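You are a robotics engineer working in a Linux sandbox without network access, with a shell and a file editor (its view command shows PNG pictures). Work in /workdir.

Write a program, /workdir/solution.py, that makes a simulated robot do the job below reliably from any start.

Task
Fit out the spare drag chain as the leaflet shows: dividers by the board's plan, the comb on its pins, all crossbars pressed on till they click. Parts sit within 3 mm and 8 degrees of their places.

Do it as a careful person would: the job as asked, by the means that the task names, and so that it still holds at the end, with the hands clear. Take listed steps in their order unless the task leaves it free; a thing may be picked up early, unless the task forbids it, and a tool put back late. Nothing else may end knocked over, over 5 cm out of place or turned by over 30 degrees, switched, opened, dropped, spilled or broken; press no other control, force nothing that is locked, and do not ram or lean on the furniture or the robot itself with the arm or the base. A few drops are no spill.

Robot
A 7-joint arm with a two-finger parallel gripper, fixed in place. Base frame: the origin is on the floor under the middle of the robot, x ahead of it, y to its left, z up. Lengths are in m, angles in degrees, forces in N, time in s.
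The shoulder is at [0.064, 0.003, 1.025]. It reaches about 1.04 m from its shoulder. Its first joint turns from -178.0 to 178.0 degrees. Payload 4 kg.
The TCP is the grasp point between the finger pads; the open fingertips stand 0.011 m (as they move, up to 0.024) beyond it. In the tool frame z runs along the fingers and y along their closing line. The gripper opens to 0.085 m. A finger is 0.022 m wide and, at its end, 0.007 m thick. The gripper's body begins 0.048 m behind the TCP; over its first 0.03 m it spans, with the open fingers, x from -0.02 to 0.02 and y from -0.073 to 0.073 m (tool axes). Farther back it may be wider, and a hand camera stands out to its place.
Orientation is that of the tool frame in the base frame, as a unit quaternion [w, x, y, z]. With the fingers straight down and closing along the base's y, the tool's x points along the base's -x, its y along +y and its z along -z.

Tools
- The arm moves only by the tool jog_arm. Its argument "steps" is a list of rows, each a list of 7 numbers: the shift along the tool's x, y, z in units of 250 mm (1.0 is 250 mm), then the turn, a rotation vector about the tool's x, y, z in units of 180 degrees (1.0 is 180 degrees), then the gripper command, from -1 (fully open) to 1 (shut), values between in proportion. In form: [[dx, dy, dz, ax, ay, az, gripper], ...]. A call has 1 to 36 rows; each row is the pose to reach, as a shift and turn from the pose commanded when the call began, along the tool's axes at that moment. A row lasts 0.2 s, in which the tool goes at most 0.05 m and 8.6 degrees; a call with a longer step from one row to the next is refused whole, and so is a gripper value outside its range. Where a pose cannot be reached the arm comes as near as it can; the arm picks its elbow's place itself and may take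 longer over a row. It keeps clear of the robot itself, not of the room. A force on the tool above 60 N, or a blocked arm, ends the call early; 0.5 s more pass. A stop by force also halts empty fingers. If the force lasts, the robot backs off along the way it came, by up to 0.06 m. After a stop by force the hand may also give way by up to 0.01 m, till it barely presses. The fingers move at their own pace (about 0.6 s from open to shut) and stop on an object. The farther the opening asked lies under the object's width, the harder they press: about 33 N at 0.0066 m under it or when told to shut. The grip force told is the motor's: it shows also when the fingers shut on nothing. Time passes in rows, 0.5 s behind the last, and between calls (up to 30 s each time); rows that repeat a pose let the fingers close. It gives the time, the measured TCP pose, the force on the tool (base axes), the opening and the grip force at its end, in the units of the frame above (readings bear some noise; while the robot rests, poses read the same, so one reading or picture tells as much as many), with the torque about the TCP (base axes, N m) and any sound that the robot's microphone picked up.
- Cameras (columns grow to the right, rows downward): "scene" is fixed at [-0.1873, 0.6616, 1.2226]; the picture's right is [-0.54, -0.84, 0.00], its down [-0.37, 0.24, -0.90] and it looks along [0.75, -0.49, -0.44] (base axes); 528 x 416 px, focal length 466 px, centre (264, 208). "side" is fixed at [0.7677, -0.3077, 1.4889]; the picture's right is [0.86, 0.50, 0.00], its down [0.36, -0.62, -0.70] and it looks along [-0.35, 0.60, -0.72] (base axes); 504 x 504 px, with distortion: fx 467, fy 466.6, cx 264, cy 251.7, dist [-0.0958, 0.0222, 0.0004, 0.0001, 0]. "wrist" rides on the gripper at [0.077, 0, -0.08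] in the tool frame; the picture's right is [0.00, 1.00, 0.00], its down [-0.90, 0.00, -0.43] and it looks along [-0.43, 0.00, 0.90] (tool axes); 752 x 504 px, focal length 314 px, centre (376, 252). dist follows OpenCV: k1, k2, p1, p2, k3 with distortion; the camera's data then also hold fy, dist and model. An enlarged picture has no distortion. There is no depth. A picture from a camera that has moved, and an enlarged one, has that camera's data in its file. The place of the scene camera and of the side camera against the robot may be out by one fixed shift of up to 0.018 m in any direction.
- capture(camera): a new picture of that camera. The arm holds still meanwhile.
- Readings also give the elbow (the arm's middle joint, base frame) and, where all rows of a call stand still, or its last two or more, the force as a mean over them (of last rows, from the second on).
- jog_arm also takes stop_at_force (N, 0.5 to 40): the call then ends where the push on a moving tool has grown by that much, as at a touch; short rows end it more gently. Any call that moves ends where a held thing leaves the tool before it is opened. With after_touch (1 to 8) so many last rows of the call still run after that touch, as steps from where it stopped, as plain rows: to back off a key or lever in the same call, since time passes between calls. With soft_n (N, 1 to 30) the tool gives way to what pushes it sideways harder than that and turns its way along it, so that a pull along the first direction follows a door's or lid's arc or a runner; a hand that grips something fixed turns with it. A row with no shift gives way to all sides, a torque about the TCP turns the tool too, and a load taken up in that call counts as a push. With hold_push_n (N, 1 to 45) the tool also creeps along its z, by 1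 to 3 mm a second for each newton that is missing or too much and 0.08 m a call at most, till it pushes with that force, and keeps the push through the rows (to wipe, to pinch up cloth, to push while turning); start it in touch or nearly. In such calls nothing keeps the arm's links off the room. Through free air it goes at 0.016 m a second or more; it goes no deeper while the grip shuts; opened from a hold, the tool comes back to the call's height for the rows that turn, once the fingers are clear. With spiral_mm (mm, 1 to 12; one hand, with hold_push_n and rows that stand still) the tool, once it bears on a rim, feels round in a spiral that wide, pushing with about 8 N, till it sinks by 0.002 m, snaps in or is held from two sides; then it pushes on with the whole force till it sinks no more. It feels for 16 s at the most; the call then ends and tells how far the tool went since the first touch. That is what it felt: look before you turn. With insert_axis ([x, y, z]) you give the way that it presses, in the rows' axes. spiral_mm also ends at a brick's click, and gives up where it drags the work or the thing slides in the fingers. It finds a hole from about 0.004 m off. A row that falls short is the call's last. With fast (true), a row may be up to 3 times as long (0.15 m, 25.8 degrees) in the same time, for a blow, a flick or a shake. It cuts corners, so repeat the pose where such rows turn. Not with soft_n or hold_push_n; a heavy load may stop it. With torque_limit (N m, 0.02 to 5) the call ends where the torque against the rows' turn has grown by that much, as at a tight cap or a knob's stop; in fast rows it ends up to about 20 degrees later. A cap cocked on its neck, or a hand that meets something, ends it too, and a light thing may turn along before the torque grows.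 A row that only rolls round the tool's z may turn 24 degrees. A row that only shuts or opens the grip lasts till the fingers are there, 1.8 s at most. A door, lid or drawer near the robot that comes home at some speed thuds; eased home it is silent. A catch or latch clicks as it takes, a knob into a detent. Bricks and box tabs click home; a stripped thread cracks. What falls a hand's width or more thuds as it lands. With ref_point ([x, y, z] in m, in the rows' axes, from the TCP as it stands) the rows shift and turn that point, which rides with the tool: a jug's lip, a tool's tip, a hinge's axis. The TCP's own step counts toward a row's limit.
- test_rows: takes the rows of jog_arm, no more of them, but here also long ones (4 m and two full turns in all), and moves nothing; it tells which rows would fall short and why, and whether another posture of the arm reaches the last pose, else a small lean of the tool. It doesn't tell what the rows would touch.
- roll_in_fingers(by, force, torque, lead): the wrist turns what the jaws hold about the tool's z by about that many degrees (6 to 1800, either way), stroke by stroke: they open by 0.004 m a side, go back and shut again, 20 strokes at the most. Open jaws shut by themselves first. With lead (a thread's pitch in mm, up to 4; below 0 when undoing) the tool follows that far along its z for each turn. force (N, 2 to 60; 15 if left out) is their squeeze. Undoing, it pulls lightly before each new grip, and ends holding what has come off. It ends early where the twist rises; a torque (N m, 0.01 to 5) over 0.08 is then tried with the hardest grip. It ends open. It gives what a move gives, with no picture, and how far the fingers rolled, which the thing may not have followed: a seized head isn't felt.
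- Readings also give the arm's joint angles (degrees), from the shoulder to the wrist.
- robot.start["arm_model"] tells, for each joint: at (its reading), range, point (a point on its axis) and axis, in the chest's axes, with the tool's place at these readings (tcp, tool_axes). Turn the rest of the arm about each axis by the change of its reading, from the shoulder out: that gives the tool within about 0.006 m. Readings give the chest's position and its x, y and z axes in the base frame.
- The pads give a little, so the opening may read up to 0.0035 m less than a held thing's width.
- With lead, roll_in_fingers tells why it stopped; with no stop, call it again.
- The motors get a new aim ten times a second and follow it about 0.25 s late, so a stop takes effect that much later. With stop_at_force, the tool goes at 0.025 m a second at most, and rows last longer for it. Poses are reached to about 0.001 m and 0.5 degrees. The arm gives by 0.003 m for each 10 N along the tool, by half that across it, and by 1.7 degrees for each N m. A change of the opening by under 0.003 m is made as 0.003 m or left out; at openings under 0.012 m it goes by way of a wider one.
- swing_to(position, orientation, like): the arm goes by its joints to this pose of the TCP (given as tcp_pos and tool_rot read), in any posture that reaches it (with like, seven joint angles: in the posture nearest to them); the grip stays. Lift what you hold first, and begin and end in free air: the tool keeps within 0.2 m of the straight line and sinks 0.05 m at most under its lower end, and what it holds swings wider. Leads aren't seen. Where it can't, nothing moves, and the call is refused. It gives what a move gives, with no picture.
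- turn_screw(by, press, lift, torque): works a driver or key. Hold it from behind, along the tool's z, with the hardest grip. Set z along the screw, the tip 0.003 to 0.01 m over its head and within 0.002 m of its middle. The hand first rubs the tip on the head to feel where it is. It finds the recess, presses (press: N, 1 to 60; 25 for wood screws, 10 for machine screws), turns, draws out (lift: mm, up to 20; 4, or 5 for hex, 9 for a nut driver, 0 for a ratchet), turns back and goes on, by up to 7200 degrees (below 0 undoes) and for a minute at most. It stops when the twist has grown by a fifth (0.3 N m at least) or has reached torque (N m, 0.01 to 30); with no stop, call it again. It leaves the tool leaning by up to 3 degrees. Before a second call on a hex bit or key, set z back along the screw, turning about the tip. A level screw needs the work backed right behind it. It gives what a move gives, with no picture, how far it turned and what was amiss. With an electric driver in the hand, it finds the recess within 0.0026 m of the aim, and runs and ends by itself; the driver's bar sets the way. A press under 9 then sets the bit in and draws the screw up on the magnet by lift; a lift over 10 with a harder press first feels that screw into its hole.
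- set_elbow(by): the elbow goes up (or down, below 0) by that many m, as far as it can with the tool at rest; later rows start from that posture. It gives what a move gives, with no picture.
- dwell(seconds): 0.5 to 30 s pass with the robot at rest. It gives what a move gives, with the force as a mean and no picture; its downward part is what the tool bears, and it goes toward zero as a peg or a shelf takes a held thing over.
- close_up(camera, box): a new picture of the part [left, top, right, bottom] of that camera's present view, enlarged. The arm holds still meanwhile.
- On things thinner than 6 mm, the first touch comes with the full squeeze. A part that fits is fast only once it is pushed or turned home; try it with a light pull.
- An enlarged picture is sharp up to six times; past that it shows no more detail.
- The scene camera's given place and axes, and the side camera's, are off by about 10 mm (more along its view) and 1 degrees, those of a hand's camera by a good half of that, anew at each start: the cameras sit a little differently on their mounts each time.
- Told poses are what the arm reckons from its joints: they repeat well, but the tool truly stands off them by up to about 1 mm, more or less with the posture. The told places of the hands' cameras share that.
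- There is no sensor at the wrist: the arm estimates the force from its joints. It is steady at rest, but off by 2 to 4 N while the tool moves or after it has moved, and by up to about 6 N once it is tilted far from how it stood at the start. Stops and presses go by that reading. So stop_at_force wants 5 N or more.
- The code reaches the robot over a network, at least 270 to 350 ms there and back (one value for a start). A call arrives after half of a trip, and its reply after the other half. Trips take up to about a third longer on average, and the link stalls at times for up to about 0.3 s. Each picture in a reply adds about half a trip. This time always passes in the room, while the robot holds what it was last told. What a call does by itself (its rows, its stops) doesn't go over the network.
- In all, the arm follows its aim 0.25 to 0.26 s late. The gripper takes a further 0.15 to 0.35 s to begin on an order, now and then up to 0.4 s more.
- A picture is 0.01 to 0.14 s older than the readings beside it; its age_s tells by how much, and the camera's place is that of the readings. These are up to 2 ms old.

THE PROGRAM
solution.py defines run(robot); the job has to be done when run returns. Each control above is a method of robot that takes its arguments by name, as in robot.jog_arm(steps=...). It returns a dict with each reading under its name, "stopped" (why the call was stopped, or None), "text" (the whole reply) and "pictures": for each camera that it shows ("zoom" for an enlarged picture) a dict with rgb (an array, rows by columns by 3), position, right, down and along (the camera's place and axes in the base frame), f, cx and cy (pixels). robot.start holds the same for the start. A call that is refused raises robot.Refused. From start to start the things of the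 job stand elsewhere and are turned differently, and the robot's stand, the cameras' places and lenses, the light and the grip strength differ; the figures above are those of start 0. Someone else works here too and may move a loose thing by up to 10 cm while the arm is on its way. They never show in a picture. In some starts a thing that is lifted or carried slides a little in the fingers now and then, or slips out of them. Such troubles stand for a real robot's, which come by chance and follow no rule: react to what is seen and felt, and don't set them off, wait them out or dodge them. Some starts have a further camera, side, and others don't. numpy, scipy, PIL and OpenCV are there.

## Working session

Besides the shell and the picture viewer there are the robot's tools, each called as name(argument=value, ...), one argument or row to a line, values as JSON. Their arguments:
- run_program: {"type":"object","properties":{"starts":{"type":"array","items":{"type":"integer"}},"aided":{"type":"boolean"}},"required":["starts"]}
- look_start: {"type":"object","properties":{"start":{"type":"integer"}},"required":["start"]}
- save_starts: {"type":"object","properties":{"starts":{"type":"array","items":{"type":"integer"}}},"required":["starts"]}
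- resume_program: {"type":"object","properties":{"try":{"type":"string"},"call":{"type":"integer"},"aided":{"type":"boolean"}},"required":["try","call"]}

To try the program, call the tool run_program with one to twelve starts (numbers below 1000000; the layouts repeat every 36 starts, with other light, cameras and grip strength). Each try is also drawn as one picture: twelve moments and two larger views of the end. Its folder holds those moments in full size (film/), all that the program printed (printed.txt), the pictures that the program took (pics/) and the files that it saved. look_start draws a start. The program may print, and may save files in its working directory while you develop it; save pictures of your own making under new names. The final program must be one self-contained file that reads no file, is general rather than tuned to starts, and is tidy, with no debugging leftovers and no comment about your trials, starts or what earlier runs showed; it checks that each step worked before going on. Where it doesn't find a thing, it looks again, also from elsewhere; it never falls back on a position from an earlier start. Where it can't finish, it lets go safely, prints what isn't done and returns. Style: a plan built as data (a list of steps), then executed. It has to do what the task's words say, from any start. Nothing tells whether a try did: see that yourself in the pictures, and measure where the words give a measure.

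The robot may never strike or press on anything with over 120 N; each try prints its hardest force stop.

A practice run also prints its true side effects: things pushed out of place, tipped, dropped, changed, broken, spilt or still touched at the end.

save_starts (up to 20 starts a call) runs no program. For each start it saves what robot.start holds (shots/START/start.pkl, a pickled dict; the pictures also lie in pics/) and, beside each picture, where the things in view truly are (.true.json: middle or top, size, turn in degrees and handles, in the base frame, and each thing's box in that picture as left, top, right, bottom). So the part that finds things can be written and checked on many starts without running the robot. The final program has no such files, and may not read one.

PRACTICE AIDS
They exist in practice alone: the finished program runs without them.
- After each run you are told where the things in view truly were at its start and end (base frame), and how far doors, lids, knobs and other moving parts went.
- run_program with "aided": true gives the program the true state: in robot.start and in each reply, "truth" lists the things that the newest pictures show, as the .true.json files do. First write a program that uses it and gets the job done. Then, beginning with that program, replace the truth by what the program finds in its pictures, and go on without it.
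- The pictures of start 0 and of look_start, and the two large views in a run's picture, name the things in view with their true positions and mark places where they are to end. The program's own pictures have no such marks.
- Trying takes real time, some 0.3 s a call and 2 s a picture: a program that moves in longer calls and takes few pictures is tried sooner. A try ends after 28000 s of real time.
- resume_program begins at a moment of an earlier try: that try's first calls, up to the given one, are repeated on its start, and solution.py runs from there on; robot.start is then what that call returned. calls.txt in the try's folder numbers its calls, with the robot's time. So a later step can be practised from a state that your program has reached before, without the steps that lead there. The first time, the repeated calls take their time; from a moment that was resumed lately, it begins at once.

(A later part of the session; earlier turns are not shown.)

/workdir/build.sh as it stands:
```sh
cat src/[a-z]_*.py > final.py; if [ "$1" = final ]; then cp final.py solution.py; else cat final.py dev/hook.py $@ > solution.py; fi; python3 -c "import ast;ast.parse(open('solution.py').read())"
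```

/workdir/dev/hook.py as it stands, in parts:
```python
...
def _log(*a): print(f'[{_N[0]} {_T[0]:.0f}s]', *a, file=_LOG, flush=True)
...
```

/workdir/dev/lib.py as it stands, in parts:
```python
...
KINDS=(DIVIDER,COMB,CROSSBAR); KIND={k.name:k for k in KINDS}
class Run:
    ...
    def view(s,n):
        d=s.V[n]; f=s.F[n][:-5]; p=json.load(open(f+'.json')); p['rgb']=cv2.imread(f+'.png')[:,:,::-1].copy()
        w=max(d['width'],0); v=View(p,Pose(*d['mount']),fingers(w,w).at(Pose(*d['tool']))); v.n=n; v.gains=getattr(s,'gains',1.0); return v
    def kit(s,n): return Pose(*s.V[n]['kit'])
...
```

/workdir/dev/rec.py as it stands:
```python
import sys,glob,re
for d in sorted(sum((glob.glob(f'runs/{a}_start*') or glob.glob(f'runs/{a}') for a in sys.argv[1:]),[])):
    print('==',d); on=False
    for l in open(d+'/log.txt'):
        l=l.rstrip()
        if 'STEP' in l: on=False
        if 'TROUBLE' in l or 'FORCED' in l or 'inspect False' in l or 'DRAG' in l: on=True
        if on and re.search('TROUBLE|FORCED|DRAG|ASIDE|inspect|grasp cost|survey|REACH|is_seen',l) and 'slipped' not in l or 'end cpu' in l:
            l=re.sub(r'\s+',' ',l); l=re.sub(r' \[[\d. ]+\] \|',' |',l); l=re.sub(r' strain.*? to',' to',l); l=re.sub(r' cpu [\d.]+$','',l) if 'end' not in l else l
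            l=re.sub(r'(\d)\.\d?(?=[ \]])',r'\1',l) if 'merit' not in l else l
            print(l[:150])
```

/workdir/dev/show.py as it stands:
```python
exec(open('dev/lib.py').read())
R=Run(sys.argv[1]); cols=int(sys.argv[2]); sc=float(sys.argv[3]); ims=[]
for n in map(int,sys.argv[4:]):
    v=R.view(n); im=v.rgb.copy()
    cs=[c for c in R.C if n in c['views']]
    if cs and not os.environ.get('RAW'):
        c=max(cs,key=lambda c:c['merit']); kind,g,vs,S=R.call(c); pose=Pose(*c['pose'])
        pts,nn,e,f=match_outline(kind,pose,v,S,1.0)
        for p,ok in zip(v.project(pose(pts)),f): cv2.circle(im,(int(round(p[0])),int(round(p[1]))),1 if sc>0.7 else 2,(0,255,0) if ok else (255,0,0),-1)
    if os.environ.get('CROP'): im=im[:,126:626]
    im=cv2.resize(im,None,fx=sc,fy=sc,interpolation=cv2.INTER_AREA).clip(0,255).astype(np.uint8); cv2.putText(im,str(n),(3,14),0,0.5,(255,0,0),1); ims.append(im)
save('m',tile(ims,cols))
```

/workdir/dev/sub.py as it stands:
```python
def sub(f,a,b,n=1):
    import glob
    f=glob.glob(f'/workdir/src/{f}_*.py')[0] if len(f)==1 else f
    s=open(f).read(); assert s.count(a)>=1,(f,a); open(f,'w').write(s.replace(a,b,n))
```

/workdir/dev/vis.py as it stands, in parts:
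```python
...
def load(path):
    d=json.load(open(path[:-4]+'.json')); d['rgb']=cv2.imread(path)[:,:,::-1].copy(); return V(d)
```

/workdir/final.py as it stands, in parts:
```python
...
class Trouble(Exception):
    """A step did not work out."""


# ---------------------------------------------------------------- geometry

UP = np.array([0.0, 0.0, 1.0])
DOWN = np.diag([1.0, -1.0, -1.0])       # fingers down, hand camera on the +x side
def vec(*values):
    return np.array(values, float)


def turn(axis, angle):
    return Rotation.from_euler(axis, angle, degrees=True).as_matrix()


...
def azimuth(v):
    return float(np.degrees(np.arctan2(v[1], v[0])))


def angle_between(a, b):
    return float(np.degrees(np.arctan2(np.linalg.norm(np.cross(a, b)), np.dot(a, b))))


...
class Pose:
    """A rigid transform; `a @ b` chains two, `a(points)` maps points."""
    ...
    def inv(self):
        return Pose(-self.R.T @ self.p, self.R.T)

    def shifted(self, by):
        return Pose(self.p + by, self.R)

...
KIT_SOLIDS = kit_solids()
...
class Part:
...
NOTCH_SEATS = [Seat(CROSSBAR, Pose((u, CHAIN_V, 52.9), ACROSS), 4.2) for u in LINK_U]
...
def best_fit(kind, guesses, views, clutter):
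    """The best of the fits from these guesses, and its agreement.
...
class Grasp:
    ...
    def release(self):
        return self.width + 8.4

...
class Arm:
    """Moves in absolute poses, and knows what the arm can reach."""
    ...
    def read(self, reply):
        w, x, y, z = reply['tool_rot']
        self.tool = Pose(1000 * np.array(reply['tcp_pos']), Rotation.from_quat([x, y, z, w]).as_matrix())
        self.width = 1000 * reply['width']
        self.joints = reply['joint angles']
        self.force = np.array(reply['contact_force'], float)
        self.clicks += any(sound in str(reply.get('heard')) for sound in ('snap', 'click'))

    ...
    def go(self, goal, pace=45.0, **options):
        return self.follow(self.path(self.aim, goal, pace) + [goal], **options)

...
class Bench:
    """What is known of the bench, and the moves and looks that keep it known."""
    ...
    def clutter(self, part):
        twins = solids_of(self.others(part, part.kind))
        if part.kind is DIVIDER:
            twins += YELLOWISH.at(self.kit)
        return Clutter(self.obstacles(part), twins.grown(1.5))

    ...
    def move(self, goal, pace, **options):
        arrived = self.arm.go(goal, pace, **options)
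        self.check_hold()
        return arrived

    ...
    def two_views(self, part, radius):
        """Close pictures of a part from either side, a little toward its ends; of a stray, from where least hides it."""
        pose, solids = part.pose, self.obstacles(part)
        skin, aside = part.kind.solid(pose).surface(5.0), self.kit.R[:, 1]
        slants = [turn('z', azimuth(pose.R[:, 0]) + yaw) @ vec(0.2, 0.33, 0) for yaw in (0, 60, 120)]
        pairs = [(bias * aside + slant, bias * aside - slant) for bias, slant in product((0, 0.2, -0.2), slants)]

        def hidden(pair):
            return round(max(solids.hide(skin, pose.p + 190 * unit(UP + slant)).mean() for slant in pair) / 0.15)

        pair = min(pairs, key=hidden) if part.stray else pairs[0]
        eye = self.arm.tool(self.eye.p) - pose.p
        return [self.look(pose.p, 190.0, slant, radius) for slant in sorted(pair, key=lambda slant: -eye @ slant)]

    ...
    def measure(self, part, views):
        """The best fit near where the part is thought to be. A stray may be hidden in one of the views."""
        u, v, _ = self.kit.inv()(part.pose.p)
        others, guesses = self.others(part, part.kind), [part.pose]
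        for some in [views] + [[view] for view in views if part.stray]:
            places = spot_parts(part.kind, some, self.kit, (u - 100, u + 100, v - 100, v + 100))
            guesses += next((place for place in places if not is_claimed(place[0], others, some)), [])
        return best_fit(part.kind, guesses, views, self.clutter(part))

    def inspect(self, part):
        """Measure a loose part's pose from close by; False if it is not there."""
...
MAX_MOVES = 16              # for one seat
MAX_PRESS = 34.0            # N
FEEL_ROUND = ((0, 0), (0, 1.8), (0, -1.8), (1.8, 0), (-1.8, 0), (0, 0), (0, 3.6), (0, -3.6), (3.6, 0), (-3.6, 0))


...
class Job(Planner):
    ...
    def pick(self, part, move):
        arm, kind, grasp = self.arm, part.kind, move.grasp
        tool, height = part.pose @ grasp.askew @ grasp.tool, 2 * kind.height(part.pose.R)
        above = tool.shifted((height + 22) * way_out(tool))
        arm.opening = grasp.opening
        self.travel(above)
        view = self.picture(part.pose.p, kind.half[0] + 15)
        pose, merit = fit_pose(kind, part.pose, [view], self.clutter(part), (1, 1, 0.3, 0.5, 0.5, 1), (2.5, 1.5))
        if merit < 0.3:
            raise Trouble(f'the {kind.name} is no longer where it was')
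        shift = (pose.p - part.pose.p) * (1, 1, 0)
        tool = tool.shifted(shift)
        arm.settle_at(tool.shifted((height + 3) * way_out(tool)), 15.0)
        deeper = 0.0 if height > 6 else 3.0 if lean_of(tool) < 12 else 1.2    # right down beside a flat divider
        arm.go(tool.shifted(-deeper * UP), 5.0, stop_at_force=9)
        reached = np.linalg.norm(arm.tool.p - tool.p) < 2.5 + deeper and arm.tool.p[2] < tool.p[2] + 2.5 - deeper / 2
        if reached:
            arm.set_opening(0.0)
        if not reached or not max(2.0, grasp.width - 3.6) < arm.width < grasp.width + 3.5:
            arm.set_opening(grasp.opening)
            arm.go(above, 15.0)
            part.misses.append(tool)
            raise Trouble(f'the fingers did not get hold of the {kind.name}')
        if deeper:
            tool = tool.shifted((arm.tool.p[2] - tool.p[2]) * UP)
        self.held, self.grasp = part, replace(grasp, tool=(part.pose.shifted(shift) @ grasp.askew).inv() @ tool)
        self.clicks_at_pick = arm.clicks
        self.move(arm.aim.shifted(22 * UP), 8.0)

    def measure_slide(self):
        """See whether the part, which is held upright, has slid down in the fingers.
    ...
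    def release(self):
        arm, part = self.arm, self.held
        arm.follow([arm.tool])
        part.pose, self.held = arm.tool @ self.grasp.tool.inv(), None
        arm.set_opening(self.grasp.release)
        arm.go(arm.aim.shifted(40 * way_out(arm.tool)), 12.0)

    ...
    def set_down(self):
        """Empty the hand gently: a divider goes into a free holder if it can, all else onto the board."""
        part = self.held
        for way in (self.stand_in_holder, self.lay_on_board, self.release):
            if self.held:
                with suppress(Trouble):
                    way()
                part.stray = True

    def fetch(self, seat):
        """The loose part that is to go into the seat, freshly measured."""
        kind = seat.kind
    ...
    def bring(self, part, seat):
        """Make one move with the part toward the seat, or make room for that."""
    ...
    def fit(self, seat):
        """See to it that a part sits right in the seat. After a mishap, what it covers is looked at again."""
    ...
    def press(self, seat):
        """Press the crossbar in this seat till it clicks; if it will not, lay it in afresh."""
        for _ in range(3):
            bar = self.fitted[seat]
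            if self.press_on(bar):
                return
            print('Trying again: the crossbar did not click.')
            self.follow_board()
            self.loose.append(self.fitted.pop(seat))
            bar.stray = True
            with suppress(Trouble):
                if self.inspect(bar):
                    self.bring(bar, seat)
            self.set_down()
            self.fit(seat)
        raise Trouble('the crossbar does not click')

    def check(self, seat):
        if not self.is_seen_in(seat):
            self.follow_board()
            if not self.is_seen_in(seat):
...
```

```bash
cd /workdir && python3 dev/show.py 031_start35 3 0.66 286 288 290 306 308 310; sed -n 100,122p runs/031_start35/log.txt | sed 's/the force on the tool changed.*got//' | cut -c1-260
```

```text
[262 510s] inspect False crossbar [-90.5  33.5  47.1] yaw 89.7 pitch -30.4 roll 93.9 [0.39 0.44 0.55 0.44 0.58 0.32 0.59 0.59 0.54 0.43 0.44 0.59 0.53 0.46 0.59 0.57 0.41 0.55 0.45 0.55 0.59 0.59 0.55 0.47 0.53 0.59 0.54 0.46]  |true-est [ 1.6 -1.  -3.1] yaw 1
[264 514s] labels [530.6 375.1 749.1] -44.97 [ 1.1 -0.5 -5.1] [-0.85 -0.1   0.31] [1.]
[280 546s]     ribs 1.6
[280 546s]     ribs 0.0
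[280 546s] inspect True crossbar [-88.9  31.7  43.8] yaw 89.9 pitch -29.8 roll 163.7 [0.48 0.57 0.47 0.57 0.27 0.46 0.56 0.63 0.55 0.48 0.46 0.59 0.55 0.46]  |true-est [0.  0.8 0.1] yaw 147 tilt 58
[280 546s]   survey 1 crossbar [-88.9  31.7  43.8] yaw 89.9 pitch -29.8 roll 163.7  |true-est [0.  0.8 0.1] yaw 147 tilt 58
[288 561s]     ribs 0.0
[288 561s]     ribs 2.4
[288 561s] inspect True crossbar [-89.2  32.8  45. ] yaw 90.0 pitch -29.6 roll -16.6 [0.63 0.6  0.36 0.6  0.48 0.44 0.55 0.69 0.55 0.47 0.53 0.59 0.54 0.47]  |true-est [ 0.3 -0.3 -1. ] yaw 147 tilt 58
[288 561s]     grasp cost 13.7 w 16.0/25 pad 60 skew 0 lean 28/55 head 9/-100 strain 0.5/0.0 to [-125.  -85.    5.] yaw -0.0 pitch 0.0 roll 0.0 cpu 0.5
[290 566s]     pick crossbar [-0.8 -0.4 -0.1] [ 0.  -0.2 -0.1] merit 0.74  |true-est [-0.1  0.3 -1.4] yaw 147 tilt 58
[294 575s]     shut 11.2 [-89.5  26.9  57.2] yaw 104.9 pitch 23.4 roll 164.0
[296 579s] TROUBLE the fingers did not get hold of the crossbar
[298 582s] labels [530.7 375.2 749.1] -44.96 [ 1.1 -0.5 -5.1] [-0.85 -0.17  0.3 ] [1.]
[306 596s]     ribs 0.0
[306 596s]     ribs 0.0
[308 600s]     ribs 5.7
[308 600s]     ribs 0.0
[308 600s] inspect True crossbar [-90.4  33.7  46.1] yaw 89.9 pitch -30.2 roll 89.3 [0.56 0.56 0.4  0.57 0.46 0.45 0.55 0.5  0.49 0.49 0.33 0.6  0.51 0.47]  |true-est [ 1.5 -1.2 -2.1] yaw 144 tilt 60
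[308 600s]     grasp cost 21.8 w 10.0/26 pad 97 skew 0 lean 1/30 head -2/55 strain 0.0/0.0 to [-125. -110.    8.] yaw 150.0 pitch 0.0 roll 90.0 cpu 0.4
[310 604s]     pick crossbar [0.1 0.  0. ] [ 0.   0.1 -0. ] merit 0.07  |true-est [ 1.5 -1.3 -2.1] yaw 144 tilt 60
[310 604s] TROUBLE the crossbar is no longer where it was
[312 608s] labels [530.7 375.2 749. ] -44.98 [ 1.1 -0.5 -5.1] [-0.85 -0.15  0.3 ] [1.]
```

View /workdir/pics/m.png

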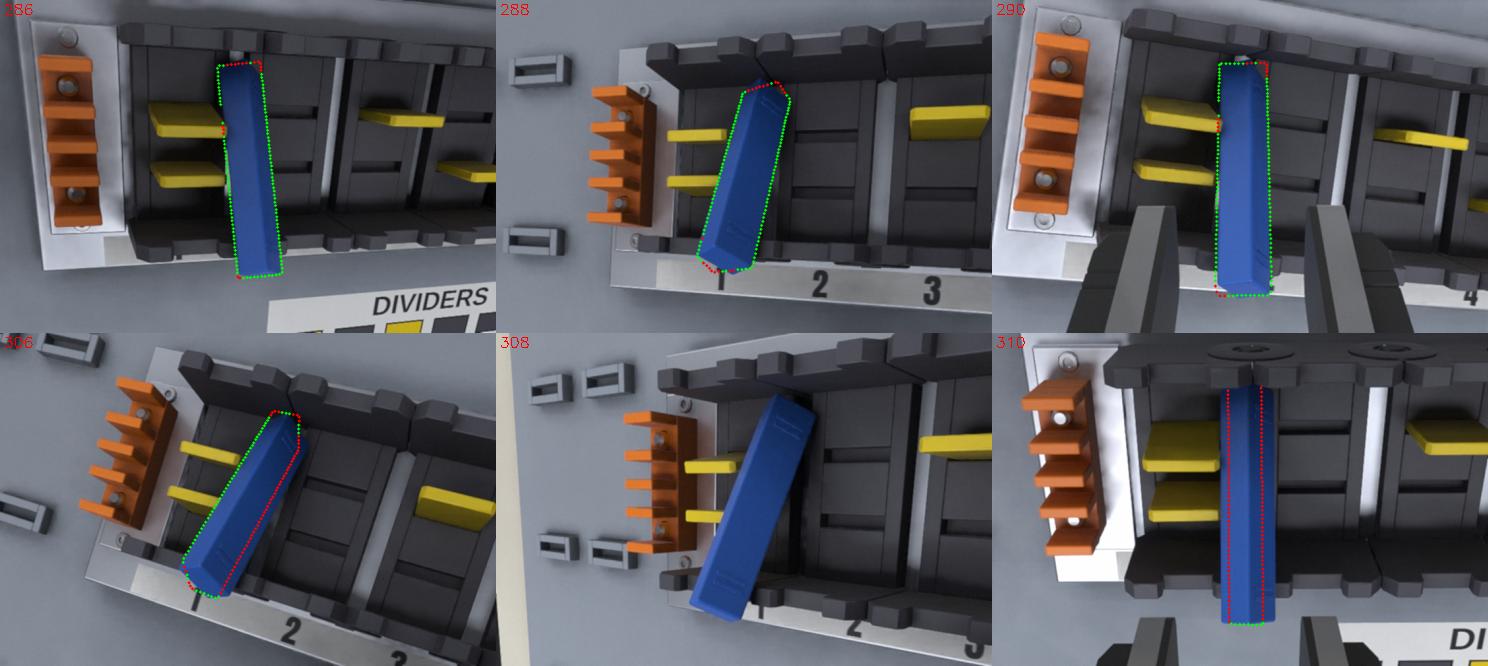

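```bash
cd /workdir && python3 - <<'E'
exec(open('dev/sub.py').read())
sub('h','''        """The best fit near where the part is thought to be. A stray may be hidden in one of the views."""
''','''        """The best fit near where the part is thought to be. A stray may be hidden in one of the views.

        A middling fit may be wrongly rolled about the part's length, so all rolls are tried."""
''')
sub('h','''        return best_fit(part.kind, guesses, views, self.clutter(part))
''','''        pose, merit = best_fit(part.kind, guesses, views, self.clutter(part))
        if 0.3 < merit < 0.8:
            guesses = [pose @ Pose(R=turn('x', roll)) for roll in range(0, 360, 30)]
            pose, merit = best_fit(part.kind, guesses, views, self.clutter(part))
        return pose, merit
''')
sub('h','''        """Close pictures of a part from either side, a little toward its ends; of a stray, from where least hides it."""
''','''        """Close pictures of a part from either side, a little toward its ends.

        A stray is seen from where least hides it, and from other sides after each failure."""
''')
sub('h','''        slants = [turn('z', azimuth(pose.R[:, 0]) + yaw) @ vec(0.2, 0.33, 0) for yaw in (0, 60, 120)]
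''','''        first = azimuth(pose.R[:, 0]) + 25 * part.failures * part.stray
        slants = [turn('z', first + yaw) @ vec(0.2, 0.33, 0) for yaw in (0, 60, 120)]
''')
E
cat > dev/t23.py <<'E'
# replay all inspections: error in place and tilt, old and new
exec(open('dev/lib.py').read())
for name in sys.argv[1:]:
    R=Run(name); seen=set()
    for c in R.C:
        if c['by']!='best_fit' or len(c['views'])!=2 or tuple(c['views']) in seen: continue
        seen.add(tuple(c['views'])); n=c['views'][1]; kit=R.kit(n); kind=KIND[c['kind']]
        old=max([d for d in R.C if d['views']==c['views']],key=lambda d:d['merit'])
        if not 0.3<old['merit']<0.8: continue
        j=Bench.__new__(Bench); j.kit=kit; j.fitted={}; j.held=None; j.loose=[]
        for p,h in c['solids'][len(KIT_SOLIDS.boxes):]:
            j.loose.append(Part([k for k in KINDS if np.allclose(k.half,h)][0],Pose(*p)))
        part=Part(kind,Pose(*c['guess']),stray=True)
        T=[t for m in c['views'] for t in R.V[m]['truth'] if kind.name in t['name']]
        if not T: continue
        t=min(T,key=lambda t:np.linalg.norm(1000*np.array(t['centre'])-old['pose'][0])); tp=1000*np.array(t['centre'])
        t0=time.time(); pose,m=j.measure(part,[R.view(n) for n in c['views']]); op=Pose(*old['pose'])
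        f=lambda a:min(a,180-a); tl=lambda p:f(angle_between(p.R[:,2],UP))
        print(name,c['views'],kind.name,kit.inv()(tp).round(),f"tilt {f(t['tilt'])} old {np.linalg.norm(op.p-tp):.1f}/{tl(op):.0f}/{old['merit']:.2f} new {np.linalg.norm(pose.p-tp):.1f}/{tl(pose):.0f}/{m:.2f} {time.time()-t0:.1f}s",flush=True)
E
(OMP_NUM_THREADS=1 python3 dev/t23.py 031_start35 | head -16 > /tmp/a1.txt & OMP_NUM_THREADS=1 python3 dev/t23.py 031_start14 031_start23 031_start17 031_start28 030_start19 029_start1 029_start2 > /tmp/a2.txt; wait); cat /tmp/a1.txt /tmp/a2.txt
```

```text
031_start35 [248, 250] crossbar [-89.  32.  44.] tilt 58 old 2.6/84/0.59 new 1.5/53/0.72 1.9s
031_start35 [252, 254] crossbar [-89.  32.  44.] tilt 58 old 3.1/87/0.59 new 1.7/56/0.83 1.4s
031_start35 [256, 258] crossbar [-89.  32.  44.] tilt 58 old 3.4/86/0.59 new 1.2/56/0.82 1.5s
031_start35 [260, 262] crossbar [-89.  32.  44.] tilt 58 old 3.7/87/0.59 new 2.1/56/0.84 1.4s
031_start35 [274, 276] crossbar [-89.  32.  44.] tilt 58 old 0.6/33/0.57 new 1.9/57/0.67 1.4s
031_start35 [278, 280] crossbar [-89.  32.  44.] tilt 58 old 0.8/34/0.63 new 1.4/56/0.84 1.5s
031_start35 [282, 284] crossbar [-89.  32.  44.] tilt 58 old 1.0/31/0.63 new 2.7/56/0.69 1.4s
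031_start35 [286, 288] crossbar [-89.  32.  44.] tilt 58 old 1.1/34/0.69 new 1.1/56/0.82 1.5s
031_start35 [300, 302] crossbar [-89.  32.  44.] tilt 60 old 1.4/31/0.57 new 2.3/58/0.69 1.4s
031_start35 [304, 306] crossbar [-89.  32.  44.] tilt 60 old 2.9/89/0.60 new 1.3/58/0.83 1.4s
031_start35 [314, 316] crossbar [-89.  32.  44.] tilt 60 old 1.2/31/0.57 new 2.6/59/0.71 1.5s
031_start35 [318, 320] crossbar [-89.  32.  44.] tilt 60 old 3.1/90/0.60 new 2.1/59/0.85 1.5s
031_start35 [322, 324] crossbar [-89.  32.  44.] tilt 60 old 3.1/89/0.60 new 1.3/58/0.84 1.5s
031_start35 [332, 334] crossbar [-89.  32.  44.] tilt 60 old 1.0/31/0.58 new 2.7/59/0.70 2.2s
031_start35 [336, 338] crossbar [-89.  32.  44.] tilt 60 old 3.2/89/0.60 new 2.2/58/0.85 2.3s
031_start35 [340, 342] crossbar [-89.  32.  44.] tilt 60 old 3.3/89/0.60 new 1.4/58/0.83 2.1s
031_start14 [361, 363] crossbar [-22.  43.  51.] tilt 0 old 7.3/58/0.61 new 5.6/49/0.62 1.7s
031_start14 [365, 367] crossbar [-22.  43.  51.] tilt 0 old 1.4/1/0.78 new 3.5/1/0.81 1.9s
031_start14 [381, 383] crossbar [-21.  39.  53.] tilt 0 old 0.9/1/0.71 new 2.8/1/0.72 1.4s
031_start14 [385, 387] crossbar [-21.  39.  53.] tilt 0 old 0.8/2/0.73 new 2.3/1/0.75 1.5s
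031_start14 [416, 418] crossbar [18. 38. 55.] tilt 31 old 1.5/2/0.79 new 1.7/3/0.80 1.4s
031_start23 [407, 409] crossbar [-65.  40.  53.] tilt 0 old 0.7/1/0.68 new 2.6/1/0.69 1.5s
031_start23 [411, 413] crossbar [-65.  40.  53.] tilt 0 old 0.5/1/0.70 new 2.6/1/0.74 1.5s
031_start23 [441, 443] crossbar [198. -14.   5.] tilt 0 old 17.9/4/0.61 new 5.1/5/0.76 1.4s
031_start23 [560, 562] crossbar [23. 40. 53.] tilt 0 old 1.3/1/0.68 new 2.9/1/0.70 1.4s
031_start23 [564, 566] crossbar [23. 40. 53.] tilt 0 old 1.1/1/0.73 new 2.7/0/0.76 1.4s
031_start23 [605, 607] crossbar [66. 42. 53.] tilt 0 old 0.4/2/0.69 new 2.5/2/0.72 1.4s
031_start23 [624, 626] crossbar [66. 43. 51.] tilt 0 old 3.0/13/0.67 new 2.8/11/0.67 1.4s
031_start23 [628, 630] crossbar [66. 43. 51.] tilt 0 old 1.1/2/0.79 new 3.0/2/0.80 1.5s
031_start17 [334, 336] crossbar [173. -23.   6.] tilt 0 old 18.0/6/0.54 new 21.4/6/0.54 1.5s
031_start17 [543, 545] crossbar [97. 44. 29.] tilt 90 old 2.1/90/0.79 new 2.1/90/0.79 1.6s
031_start28 [290, 292] crossbar [-113.   39.   58.] tilt 90 old 1.8/89/0.79 new 1.3/89/0.79 1.7s
031_start28 [465, 467] crossbar [ 3. 35. 44.] tilt 29 old 1.2/30/0.69 new 2.6/30/0.71 1.5s
031_start28 [469, 471] crossbar [ 3. 35. 44.] tilt 29 old 1.6/29/0.79 new 2.8/29/0.79 1.6s
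030_start19 [381, 383] crossbar [-24.  41.  54.] tilt 24 old 2.4/9/0.67 new 4.1/7/0.68 1.6s
030_start19 [385, 387] crossbar [-24.  41.  54.] tilt 24 old 0.9/3/0.76 new 1.9/4/0.78 1.9s
029_start1 [253, 255] crossbar [-32. -12.  35.] tilt 64 old 42.4/21/0.57 new 44.3/89/0.65 2.2s
029_start1 [257, 259] crossbar [-32. -12.  35.] tilt 64 old 19.1/68/0.39 new 1.8/63/0.91 1.8s
029_start1 [271, 273] crossbar [-32. -12.  35.] tilt 64 old 33.1/1/0.42 new 33.0/6/0.41 1.3s
029_start1 [279, 281] crossbar [-32. -12.  35.] tilt 64 old 8.4/58/0.60 new 2.1/63/0.81 1.2s
029_start2 [187, 189] comb [-201.   33.   12.] tilt 90 old 1.8/83/0.69 new 1.8/83/0.69 3.5s
029_start2 [355, 357] crossbar [-66.  41.  53.] tilt 0 old 1.0/1/0.67 new 2.8/3/0.71 1.5s
029_start2 [359, 361] crossbar [-66.  41.  53.] tilt 0 old 0.7/1/0.75 new 2.2/2/0.77 2.2s
029_start2 [530, 532] crossbar [65. 44. 51.] tilt 0 old 7.1/56/0.60 new 7.9/57/0.60 2.2s
029_start2 [534, 536] crossbar [65. 44. 51.] tilt 0 old 1.5/2/0.74 new 3.2/1/0.76 1.5sTraceback (most recent call last):
  File "/workdir/dev/t23.py", line 19, in <module>
    print(name,c['views'],kind.name,kit.inv()(tp).round(),f"tilt {f(t['tilt'])} old {np.linalg.norm(op.p-tp):.1f}/{tl(op):.0f}/{old['merit']:.2f} new {np.linalg.norm(pose.p-tp):.1f}/{tl(pose):.0f}/{m:.2f} {time.time()-t0:.1f}s",flush=True)
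    ~~~~~^^^^^^^^^^^^^^^^^^^^^^^^^^^^^^^^^^^^^^^^^^^^^^^^^^^^^^^^^^^^^^^^^^^^^^^^^^^^^^^^^^^^^^^^^^^^^^^^^^^^^^^^^^^^^^^^^^^^^^^^^^^^^^^^^^^^^^^^^^^^^^^^^^^^^^^^^^^^^^^^^^^^^^^^^^^^^^^^^^^^^^^^^^^^^^^^^^^^^^^^^^^^^^^^^^^^^^^^^^^^^^^^^^^^^^
BrokenPipeError: [Errno 32] Broken pipe
Exception ignored on flushing sys.stdout:
BrokenPipeError: [Errno 32] Broken pipe
```

```bash
cd /workdir && python3 - <<'E'
exec(open('dev/sub.py').read())
sub('h','''            guesses = [pose @ Pose(R=turn('x', roll)) for roll in range(0, 360, 30)]
            pose, merit = best_fit(part.kind, guesses, views, self.clutter(part))
        return pose, merit
''','''            guesses = [pose @ Pose(R=turn('x', roll)) for roll in (-90, -60, -30, 30, 60, 90)]
            rolled = best_fit(part.kind, guesses, views, self.clutter(part))
            if rolled[1] > merit + 0.06:
                return rolled
        return pose, merit
''')
sub('h',"so all rolls are tried.","so other rolls are tried.")
E
(OMP_NUM_THREADS=1 python3 dev/t23.py 031_start35 2>/dev/null| head -8 > /tmp/a1.txt & OMP_NUM_THREADS=1 python3 dev/t23.py 031_start14 031_start23 031_start17 031_start28 030_start19 029_start1 029_start2 > /tmp/a2.txt; wait); cat /tmp/a1.txt /tmp/a2.txt | awk '{split($(NF-3),a,"/"); split($(NF-1),b,"/"); if (a[1]-b[1]>0.4 || b[1]-a[1]>0.4 || b[1]>3) print}'; python3 dev/rec.py 031_start14 031_start23 | cut -c1-140
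```

```text
031_start35 [248, 250] crossbar [-89.  32.  44.] tilt 58 old 2.6/84/0.59 new 1.5/53/0.72 1.1s
031_start35 [252, 254] crossbar [-89.  32.  44.] tilt 58 old 3.1/87/0.59 new 0.9/56/0.82 1.1s
031_start35 [256, 258] crossbar [-89.  32.  44.] tilt 58 old 3.4/86/0.59 new 1.2/56/0.82 1.2s
031_start35 [260, 262] crossbar [-89.  32.  44.] tilt 58 old 3.7/87/0.59 new 1.4/56/0.84 1.1s
031_start35 [274, 276] crossbar [-89.  32.  44.] tilt 58 old 0.6/33/0.57 new 1.9/57/0.67 1.1s
031_start35 [278, 280] crossbar [-89.  32.  44.] tilt 58 old 0.8/34/0.63 new 1.4/56/0.84 1.1s
031_start35 [282, 284] crossbar [-89.  32.  44.] tilt 58 old 1.0/31/0.63 new 2.7/56/0.69 1.1s
031_start35 [286, 288] crossbar [-89.  32.  44.] tilt 58 old 1.1/34/0.69 new 1.7/56/0.81 1.1s
031_start14 [361, 363] crossbar [-22.  43.  51.] tilt 0 old 7.3/58/0.61 new 2.4/9/0.61 1.2s
031_start23 [441, 443] crossbar [198. -14.   5.] tilt 0 old 17.9/4/0.61 new 5.1/5/0.76 1.1s
031_start17 [334, 336] crossbar [173. -23.   6.] tilt 0 old 18.0/6/0.54 new 18.0/6/0.54 1.1s
029_start1 [253, 255] crossbar [-32. -12.  35.] tilt 64 old 42.4/21/0.57 new 44.3/89/0.65 1.2s
029_start1 [257, 259] crossbar [-32. -12.  35.] tilt 64 old 19.1/68/0.39 new 1.8/63/0.91 1.0s
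029_start1 [271, 273] crossbar [-32. -12.  35.] tilt 64 old 33.1/1/0.42 new 33.2/2/0.41 1.0s
029_start1 [279, 281] crossbar [-32. -12.  35.] tilt 64 old 8.4/58/0.60 new 2.2/63/0.81 1.0s
029_start2 [530, 532] crossbar [65. 44. 51.] tilt 0 old 7.1/56/0.60 new 7.1/56/0.60 1.2s
== runs/031_start14
[203 393s] FORCED DROP row 2 of 11 [-117 8 132] yaw 85 pitch 0 roll 179.9
[213 413s] inspect True comb [-23 -87 12] yaw 70 pitch 0 roll 0 |true-est [-0 -0 -0] yaw 161 tilt 0
[213 413s] grasp cost 0 w 16.0/32 pad 418 skew 0 lean 0/0 head -34/-23 to [-149 40 29] yaw 90 pitch 0 roll 0.0
[245 468s] is_seen_in comb [ 0.3 0.2 -1.1] [ 2. -1. -0.1] merit 0.80 |true-est [ 0.7 -0.9 0.9] yaw -180 tilt 0
[379 711s] FORCED DROP row 3 of 6 [-21 40 124] yaw 90 pitch 0 roll 179.8
[412 776s] FORCED DROP row 8 of 12 [ 22 40 124] yaw 90 pitch 0 roll 180.0
[422 796s] inspect True crossbar [17 39 53] yaw 90 pitch -0 roll 0 |true-est [ 0 -1 1] yaw 0 tilt 31
[422 796s] grasp cost 3 w 16.0/32 pad 176 skew 0 lean 0/0 head -7/-117 to [-125 -85 5] yaw -0 pitch 0 roll 0.0
[443 835s] inspect True crossbar [-126 -79 5 ] yaw -0 pitch 0 roll 0 |true-est [ 0 -1 -0] yaw -90 tilt 0
[602 1126s] end cpu 58
== runs/031_start23
[135 264s] inspect True divider [-264 4 15] yaw -0 pitch -0 roll -0 |true-est [ 1 0 -0] yaw 0 tilt 0
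[135 264s] grasp cost 0 w 4.0/20 pad 462 skew 0 lean 0/0 head 61/89 to [21 29 29] yaw -0 pitch 0 roll 0.0
[157 303s] is_seen_in divider [-0.2 0.1 -0.1] [-0.5 0.4 -0.5] merit 0.97 |true-est [ 0.4 -0. -1. ] yaw 0 tilt 0
[263 529s] FORCED DROP row 4 of 10 [-149 40 119] yaw 90 pitch 0 roll 180.0
[273 550s] inspect True comb [-154 -38 20 ] yaw 75 pitch 13 roll 3 |true-est [ 1 -0 -0] yaw 166 tilt 14
[273 550s] grasp cost 0 w 16.0/32 pad 397 skew 0 lean 9/5 head -34/-17 to [-149 40 29] yaw 90 pitch 0 roll 0.0
[307 610s] is_seen_in comb [-0.6 0.2 -0.3] [ 1.3 -0.5 0.1] merit 0.90 |true-est [ 0.7 0.2 -0. ] yaw -180 tilt 0
[329 656s] TROUBLE the fingers did not get hold of the crossbar
[335 666s] inspect False crossbar [ 157 -123 5] yaw 148 pitch 0 roll 0 |true-est [-57 71 -0] yaw -122 tilt 0
[353 705s] inspect True crossbar [ 98 -51 5 ] yaw 148 pitch 0 roll -0 |true-est [ 0 -0 -0] yaw -122 tilt 0
[353 705s] survey 4 crossbar [ 98 -51 5 ] yaw 148 pitch 0 roll -0 |true-est [ 0 -0 -0] yaw -122 tilt 0
[361 720s] inspect True crossbar [ 99 -51 5] yaw 148 pitch 0 roll 0 |true-est [ 0 -0 -0] yaw -122 tilt 0
[361 720s] grasp cost 0 w 16.0/32 pad 154 skew 0 lean 0/0 head -114/-14 to [-109 40 52] yaw -90 pitch 0 roll 0.0
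[381 759s] is_seen_in crossbar [-0.1 -0. -0.7] [1.4 0.2 0.3] merit 0.86 |true-est [ 0.2 -0.3 0.4] yaw 0 tilt 0
[403 806s] FORCED DROP row 13 of 16 [-65 44 119] yaw 89 pitch -10 roll 179.8
[413 825s] inspect True crossbar [-65 39 52] yaw 90 pitch -0 roll -0 |true-est [ 0 -0 -0] yaw 0 tilt 0
[437 875s] FORCED DROP row 6 of 16 [ 91 12 121] yaw 69 pitch 4 roll -179.9
[451 903s] inspect True crossbar [197 -14 4] yaw 40 pitch -0 roll -180 |true-est [ 0 0 -0] yaw 131 tilt 180
[556 1123s] FORCED DROP row 8 of 11 [ 22 39 123] yaw 90 pitch -0 roll 179.9
[566 1142s] inspect True crossbar [21 39 52] yaw 90 pitch -0 roll 0 |true-est [ 1 0 -0] yaw 0 tilt 0
[597 1205s] FORCED DROP row 11 of 14 [ 66 40 122] yaw 90 pitch -0 roll -179.9
[607 1225s] inspect True crossbar [65 41 53 ] yaw 90 pitch -0 roll 0 |true-est [ 0 -0 -0] yaw -180 tilt 0
[727 1438s] end cpu 94
```

```bash
cd /workdir && f(){ awk -F'[][ ]' -v a=$2 -v b=$3 '$2>=a && $2<=b' runs/$1/log.txt | sed 's/the force on the tool changed.*got//; s/\] *\[[0-9. ]*\] *|/] |/' | grep -v ribs | cut -c1-170; }; f 031_start14 335 400; echo; f 031_start23 597 660
```

```text
[336 634s]     measure_slide crossbar [1.6 0.3 0.3] [-0.  -0.   0.1] merit 0.83  |true-est [ 0.1 -0.9 -0.4] yaw -180 tilt 0
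[338 638s]     push: over aim [0.1 0.6 2.8] F [ 3.  -1.8  5. ]
[345 650s]     is_seen_in crossbar [ 2.4 -0.1 -0.2] [ 0.7  0.5 -0.6] merit 0.74  |true-est [-0.3 -0.8  0.1] yaw -180 tilt 0
[345 650s] STEP press crossbar [-22.  40.  53.]
[350 660s]     push: over aim [-0.   1.   7.3] F [ 1.1 -2.2 11.3]
[351 661s]     push: over aim [-0.   1.   9.7] F [ 1.5 -4.  16.2]
[352 663s]     push: over aim [-0.   1.  12.2] F [ 1.7 -4.9 19.5]
[353 664s]     push: over aim [-0.   1.  14.7] F [ 1.8 -6.9 24.2]
[354 665s]     push: over aim [-0.1  1.1 17.2] F [ 2.2 -8.1 27.7]
[355 666s]     push: over aim [-0.   1.1 19.6] F [ 2.6 -9.8 32.6]
[356 667s]     push: over aim [-0.1  1.2 22.1] F [  3.  -11.   35.9]
[359 674s] labels [354.2 410.6 749.5] -45.04 [1.9 1.1 9.8] [-0.02 -0.2   0.46] [0.94]
[367 688s] inspect True crossbar [-22.1  43.1  52.2] yaw 90.0 pitch -0.0 roll -0.0 [0.6  0.61 0.57 0.6  0.61 0.61 0.57 0.78 0.78 0.65 0.78 0.65 0.78 0.65]  |true-est [ 0.
[367 688s]     grasp cost 0.6 w 16.0/32 pad 132 skew 0 lean 0/0 head -11/-11 strain 0.0/0.0 to [-21.8  40.   52.9] yaw 90.0 pitch 0.0 roll 0.0 cpu 0.2
[369 695s]     pick crossbar [ 0.7 -0.1 -0. ] [ 0.  -0.5 -0.1] merit 0.83  |true-est [ 0.  -0.8 -1.4] yaw -180 tilt 0
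[375 704s]     shut 16.1 [-22.   43.3  51.9] yaw 90.1 pitch -0.3 roll 179.6
[376 706s]     picked w 16.1 J [60. 44.  6. 80. -5. 57. -7.]
[379 711s]     shut 0.0 [-21.4  40.5 100.6] yaw 90.2 pitch 0.2 roll 179.8
[379 711s] FORCED DROP row 3 of 6 [-21.5  40.4 124.1] yaw 90.2 pitch 0.2 roll 179.8
[379 711s] TROUBLE a crossbar slipped out of the fingers
[379 711s] STEP fit crossbar [-22.  40.  53.]
[387 727s] inspect True crossbar [-21.6  40.3  52.8] yaw 89.7 pitch -0.0 roll -0.0 [0.   0.71 0.63 0.71 0.63 0.71 0.63 0.73 0.73 0.64 0.73 0.64 0.73 0.65]  |true-est [ 0.
[392 737s]     push: over aim [-0.3  0.2  8.2] F [ 0.4 -4.  14.2]
[393 738s]   ! jog_arm None  snap F [-1.7 -4.4 16.7] w 0.0 J [ 71.  46.  28.  82. -24.  57. -83.]
[393 738s]     push: over aim [-0.2 -0.2  9.6] F [ 1.9 -4.3 16.7]
[394 740s] STEP fit divider [22. 29. 30.]
[398 746s]     is_seen_in divider [-0.4  0.5  0.5] [-0.5  0.2 -0.3] merit 0.95  |true-est [ 0.4 -0.6 -1.4] yaw 0 tilt 0
[398 746s] STEP fit crossbar [22. 40. 53.]

[597 1205s]     shut 0.0 [66.2 40.  99. ] yaw 90.2 pitch -0.1 roll -179.9
[597 1205s] FORCED DROP row 11 of 14 [ 66.3  40.1 122.5] yaw 90.2 pitch -0.1 roll -179.9
[597 1205s] TROUBLE a crossbar slipped out of the fingers
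[599 1209s] labels [424.3 410.1 749.5] -45.06 [ 1.8 -1.2  6.7] [-0.2   0.33  0.34] [1.]
[607 1225s] inspect True crossbar [65.6 41.8 53. ] yaw 90.3 pitch -0.0 roll 0.0 [0.81 0.81 0.68 0.81 0.68 0.81 0.68 0.61 0.69 0.65 0.69 0.65 0.69 0.65]  |true-est [ 0.2 -
[607 1225s] STEP press crossbar [65. 40. 53.]
[612 1236s]     push: over aim [-0.3  0.8  7. ] F [-1.8 -3.2 12.2]
[613 1238s]     push: over aim [-0.3  0.8  9.5] F [-1.8 -5.6 17.1]
[614 1239s]     push: over aim [-0.3  0.8 12. ] F [-1.7 -6.9 20.2]
[615 1240s]     push: over aim [-0.4  0.8 14.5] F [-2.  -8.8 24.7]
[616 1242s]     push: over aim [-0.3  0.9 16.9] F [-2.1 -9.9 27.8]
[617 1243s]     push: over aim [-0.4  1.  19.4] F [ -2.2 -12.   32.3]
[618 1244s]     push: over aim [-0.4  1.  21.9] F [ -2.3 -11.5  34.7]
[619 1245s]     push: over aim [-0.3  1.  24.4] F [ -2.1 -13.2  39.4]
[622 1250s] labels [424.4 410.1 749.6] -45.04 [ 1.8 -1.2  6.7] [-0.22  0.23  0.31] [0.96]
[630 1264s] inspect True crossbar [65.8 43.  51.4] yaw 90.0 pitch -0.0 roll 0.0 [0.67 0.67 0.62 0.67 0.62 0.67 0.55 0.78 0.79 0.64 0.79 0.65 0.79 0.64]  |true-est [ 0.7 -
[630 1264s]     grasp cost 0.2 w 16.0/32 pad 242 skew 0 lean 0/0 head 3/3 strain 0.0/0.0 to [65.5 40.  52.9] yaw 90.0 pitch 0.0 roll 0.0 cpu 0.2
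[632 1271s]     pick crossbar [0.5 0.  0.2] [ 0.  -0.1 -0.1] merit 0.72  |true-est [ 0.7 -0.9 -1. ] yaw -180 tilt 0
[638 1281s]     shut 16.1 [66.3 43.2 44.9] yaw 90.1 pitch -0.1 roll -179.9
[639 1282s]     picked w 16.1 J [ 49.  49.  14.  70. -12.  62.  12.]
[641 1285s]     measure_slide crossbar [0.3 0.6 0.6] [ 0.  -0.2  0.3] merit 0.74  |true-est [ 0.4 -0.3 -1.2] yaw -180 tilt 0
[645 1292s]     push: over aim [0.5 0.6 3.4] F [ 2.  -3.1  8.4]
[648 1296s] STEP fit crossbar [65. 40. 53.]
[652 1302s]     is_seen_in crossbar [ 0.3  0.4 -0.2] [-0.4 -0.1  0.1] merit 0.78  |true-est [ 0.7  0.1 -0.1] yaw -180 tilt 0
[656 1311s]     push: over aim [0.5 0.7 8.3] F [-1.6 -5.1 14.1]
[657 1312s]   ! jog_arm None  snap F [-4.8 -3.  17.6] w 0.0 J [ 49.  50.  14.  72. -13.  60.  12.]
[657 1312s]     push: over aim [0.7 0.7 9.7] F [-1.3 -5.5 17.6]
[658 1314s] STEP fit divider [109.  29.  30.]
```

```bash
cd /workdir && python3 - <<'E'
exec(open('dev/sub.py').read())
sub('a','''    """A step did not work out."""
''','''    """A step did not work out."""


class Stuck(Trouble):
    """A part holds against a light pull."""
''')
sub('j','''        self.move(arm.aim.shifted(22 * UP), 8.0)

''','''        if not self.move(arm.aim.shifted(22 * UP), 3.0, stop_at_force=MAX_PULL):
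            arm.go(tool, 3.0, stop_at_force=MAX_PULL)
            self.release()
            part.misses.append(tool)
            raise Stuck(f'the {kind.name} is stuck')

''')
sub('j','''MAX_PRESS = 34.0            # N
''','''MAX_PRESS = 34.0            # N
MAX_PULL = 12.0             # N
''')
sub('j','''        """Press the crossbar in this seat till it clicks; if it will not, lay it in afresh."""
''','''        """Press the crossbar in this seat till it clicks; if it will not, lay it in afresh, unless it proves fast."""
''')
sub('j','''            with suppress(Trouble):
                if self.inspect(bar):
                    self.bring(bar, seat)
            self.set_down()
            self.fit(seat)
''','''            try:
                if self.inspect(bar):
                    self.bring(bar, seat)
            except Stuck:
                return self.fit(seat)
            except Trouble:
                self.set_down()
            self.fit(seat)
''')
E
cat > dev/deaf.py <<'E'

# ---- dev only: the first click goes unheard
_read = Arm.read; _DEAF = [1]
def _r(arm, reply):
    c = arm.clicks; _read(arm, reply)
    if arm.clicks > c and _DEAF[0]: _DEAF[0] -= 1; arm.clicks = c; _log('UNHEARD')
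Arm.read = _r
_mp = make_plan
def make_plan(cells):
    p = _mp(cells); return [p[0], p[6]] + [s for s in p if s.seat in NOTCH_SEATS[:2]]
E
sh build.sh dev/deaf.py; python3 - <<'E'
import glob,json,collections
c=collections.Counter()
for i in range(36):
    c.update({t['name'] for f in glob.glob(f'/workdir/shots/{i}/pics/*.true.json') for t in json.load(open(f))['things']})
print(c)
E
```

```text
Counter({'yellow divider': 36, 'strain relief comb': 36, 'blue crossbar': 36, 'chain kit board': 24, 'spare drag chain': 22, 'green hose plug': 10, 'red hose plug': 3, 'chain leaflet': 3, 'green bead box': 1})
```

run_program(
  starts=[24,25],
  aided=true,
)

```text
start 24: the program ran to its end; ended at 405 s after 193 calls; force stops 0; side effects: none; picture: runs/032_start24/film.png
truly, at the start (base frame, m): yellow divider middle [0.301, 0.661, 0.764], turned -45.0 degrees; yellow divider middle [0.265, 0.696, 0.764], turned -45.0 degrees; yellow divider middle [0.24, 0.601, 0.764], turned -45.0 degrees; yellow divider middle [0.205, 0.636, 0.764], turned -45.0 degrees; yellow divider middle [0.18, 0.541, 0.764], turned -45.0 degrees; yellow divider middle [0.145, 0.576, 0.764], turned -45.0 degrees; strain relief comb middle [0.175, 0.424, 0.759], turned 108.0 degrees; blue crossbar middle [0.595, 0.356, 0.754], turned 131.0 degrees; blue crossbar middle [0.612, 0.322, 0.754], turned -45.0 degrees; blue crossbar middle [0.628, 0.166, 0.745], turned 75.0 degrees; blue crossbar middle [0.431, 0.327, 0.754], turned 18.0 degrees; blue crossbar middle [0.52, 0.23, 0.754], turned -45.0 degrees; blue crossbar middle [0.491, 0.156, 0.754], turned -114.0 degrees; green hose plug middle [0.75, 0.248, 0.747], turned -45.0 degrees; chain kit board middle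 [0.389, 0.445, 0.748], turned -45.0 degrees; spare drag chain middle [0.417, 0.474, 0.775], turned -45.0 degrees
truly, at the end (base frame, m): yellow divider middle [0.301, 0.661, 0.764], turned -45.0 degrees; yellow divider middle [0.333, 0.543, 0.778], turned -45.0 degrees; yellow divider middle [0.241, 0.601, 0.764], turned -45.0 degrees; yellow divider middle [0.205, 0.637, 0.764], turned -45.0 degrees; yellow divider middle [0.18, 0.541, 0.764], turned -45.0 degrees; yellow divider middle [0.145, 0.577, 0.764], turned -45.0 degrees; strain relief comb middle [0.312, 0.579, 0.778], turned -45.0 degrees; blue crossbar middle [0.596, 0.357, 0.754], turned 131.0 degrees; blue crossbar middle [0.612, 0.322, 0.754], turned -45.0 degrees; blue crossbar middle [0.628, 0.166, 0.745], turned 75.0 degrees; blue crossbar middle [0.371, 0.52, 0.801], turned 135.0 degrees; blue crossbar middle [0.52, 0.23, 0.754], turned -45.0 degrees; blue crossbar middle [0.341, 0.551, 0.802], turned -45.0 degrees; spare drag chain middle [0.417, 0.474, 0.775], turned -45.0 degrees; chain kit board middle [0.389, 0.446, 0.748], turned -45.0 degrees; chain leaflet middle [0.561, 0.732, 0.873], turned -55.0 degrees
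Trying again: the crossbar did not click.
The drag chain is fitted out.

start 25: the program ran to its end; ended at 442 s after 210 calls; force stops 0; side effects: none; picture: runs/032_start25/film.png
truly, at the start (base frame, m): yellow divider middle [0.336, 0.626, 0.764], turned -45.0 degrees; yellow divider middle [0.301, 0.661, 0.764], turned -45.0 degrees; yellow divider middle [0.276, 0.566, 0.764], turned -45.0 degrees; yellow divider middle [0.24, 0.601, 0.764], turned -45.0 degrees; yellow divider middle [0.216, 0.506, 0.764], turned -45.0 degrees; yellow divider middle [0.18, 0.541, 0.764], turned -45.0 degrees; strain relief comb middle [0.342, 0.377, 0.762], turned -92.0 degrees; blue crossbar middle [0.619, 0.315, 0.754], turned -45.0 degrees; blue crossbar middle [0.647, 0.286, 0.754], turned -45.0 degrees; blue crossbar middle [0.687, 0.227, 0.753], turned 42.0 degrees; blue crossbar middle [0.426, 0.286, 0.754], turned -152.0 degrees; blue crossbar middle [0.555, 0.194, 0.754], turned -45.0 degrees; blue crossbar middle [0.583, 0.166, 0.754], turned -45.0 degrees; spare drag chain middle [0.453, 0.438, 0.775], turned -45.0 degrees; chain kit board middle [0.424, 0.41, 0.748], turned -45.0 degrees; green hose plug middle [0.786, 0.213, 0.747], turned -45.0 degrees
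truly, at the end (base frame, m): yellow divider middle [0.336, 0.626, 0.764], turned -45.0 degrees; yellow divider middle [0.368, 0.507, 0.778], turned -45.0 degrees; yellow divider middle [0.276, 0.566, 0.764], turned -45.0 degrees; yellow divider middle [0.241, 0.601, 0.764], turned -45.0 degrees; yellow divider middle [0.216, 0.506, 0.764], turned -45.0 degrees; yellow divider middle [0.18, 0.541, 0.764], turned -45.0 degrees; strain relief comb middle [0.347, 0.544, 0.778], turned -46.0 degrees; blue crossbar middle [0.619, 0.315, 0.754], turned -45.0 degrees; blue crossbar middle [0.647, 0.286, 0.754], turned -45.0 degrees; blue crossbar middle [0.687, 0.227, 0.753], turned 42.0 degrees; blue crossbar middle [0.375, 0.516, 0.801], turned -45.0 degrees; blue crossbar middle [0.406, 0.485, 0.801], turned -45.0 degrees; blue crossbar middle [0.583, 0.166, 0.754], turned -45.0 degrees; spare drag chain middle [0.453, 0.438, 0.775], turned -45.0 degrees; chain kit board middle [0.424, 0.41, 0.748], turned -45.0 degrees; chain leaflet middle [0.674, 0.653, 0.873], turned -57.0 degrees
Trying again: the crossbar did not click.
The drag chain is fitted out.
```

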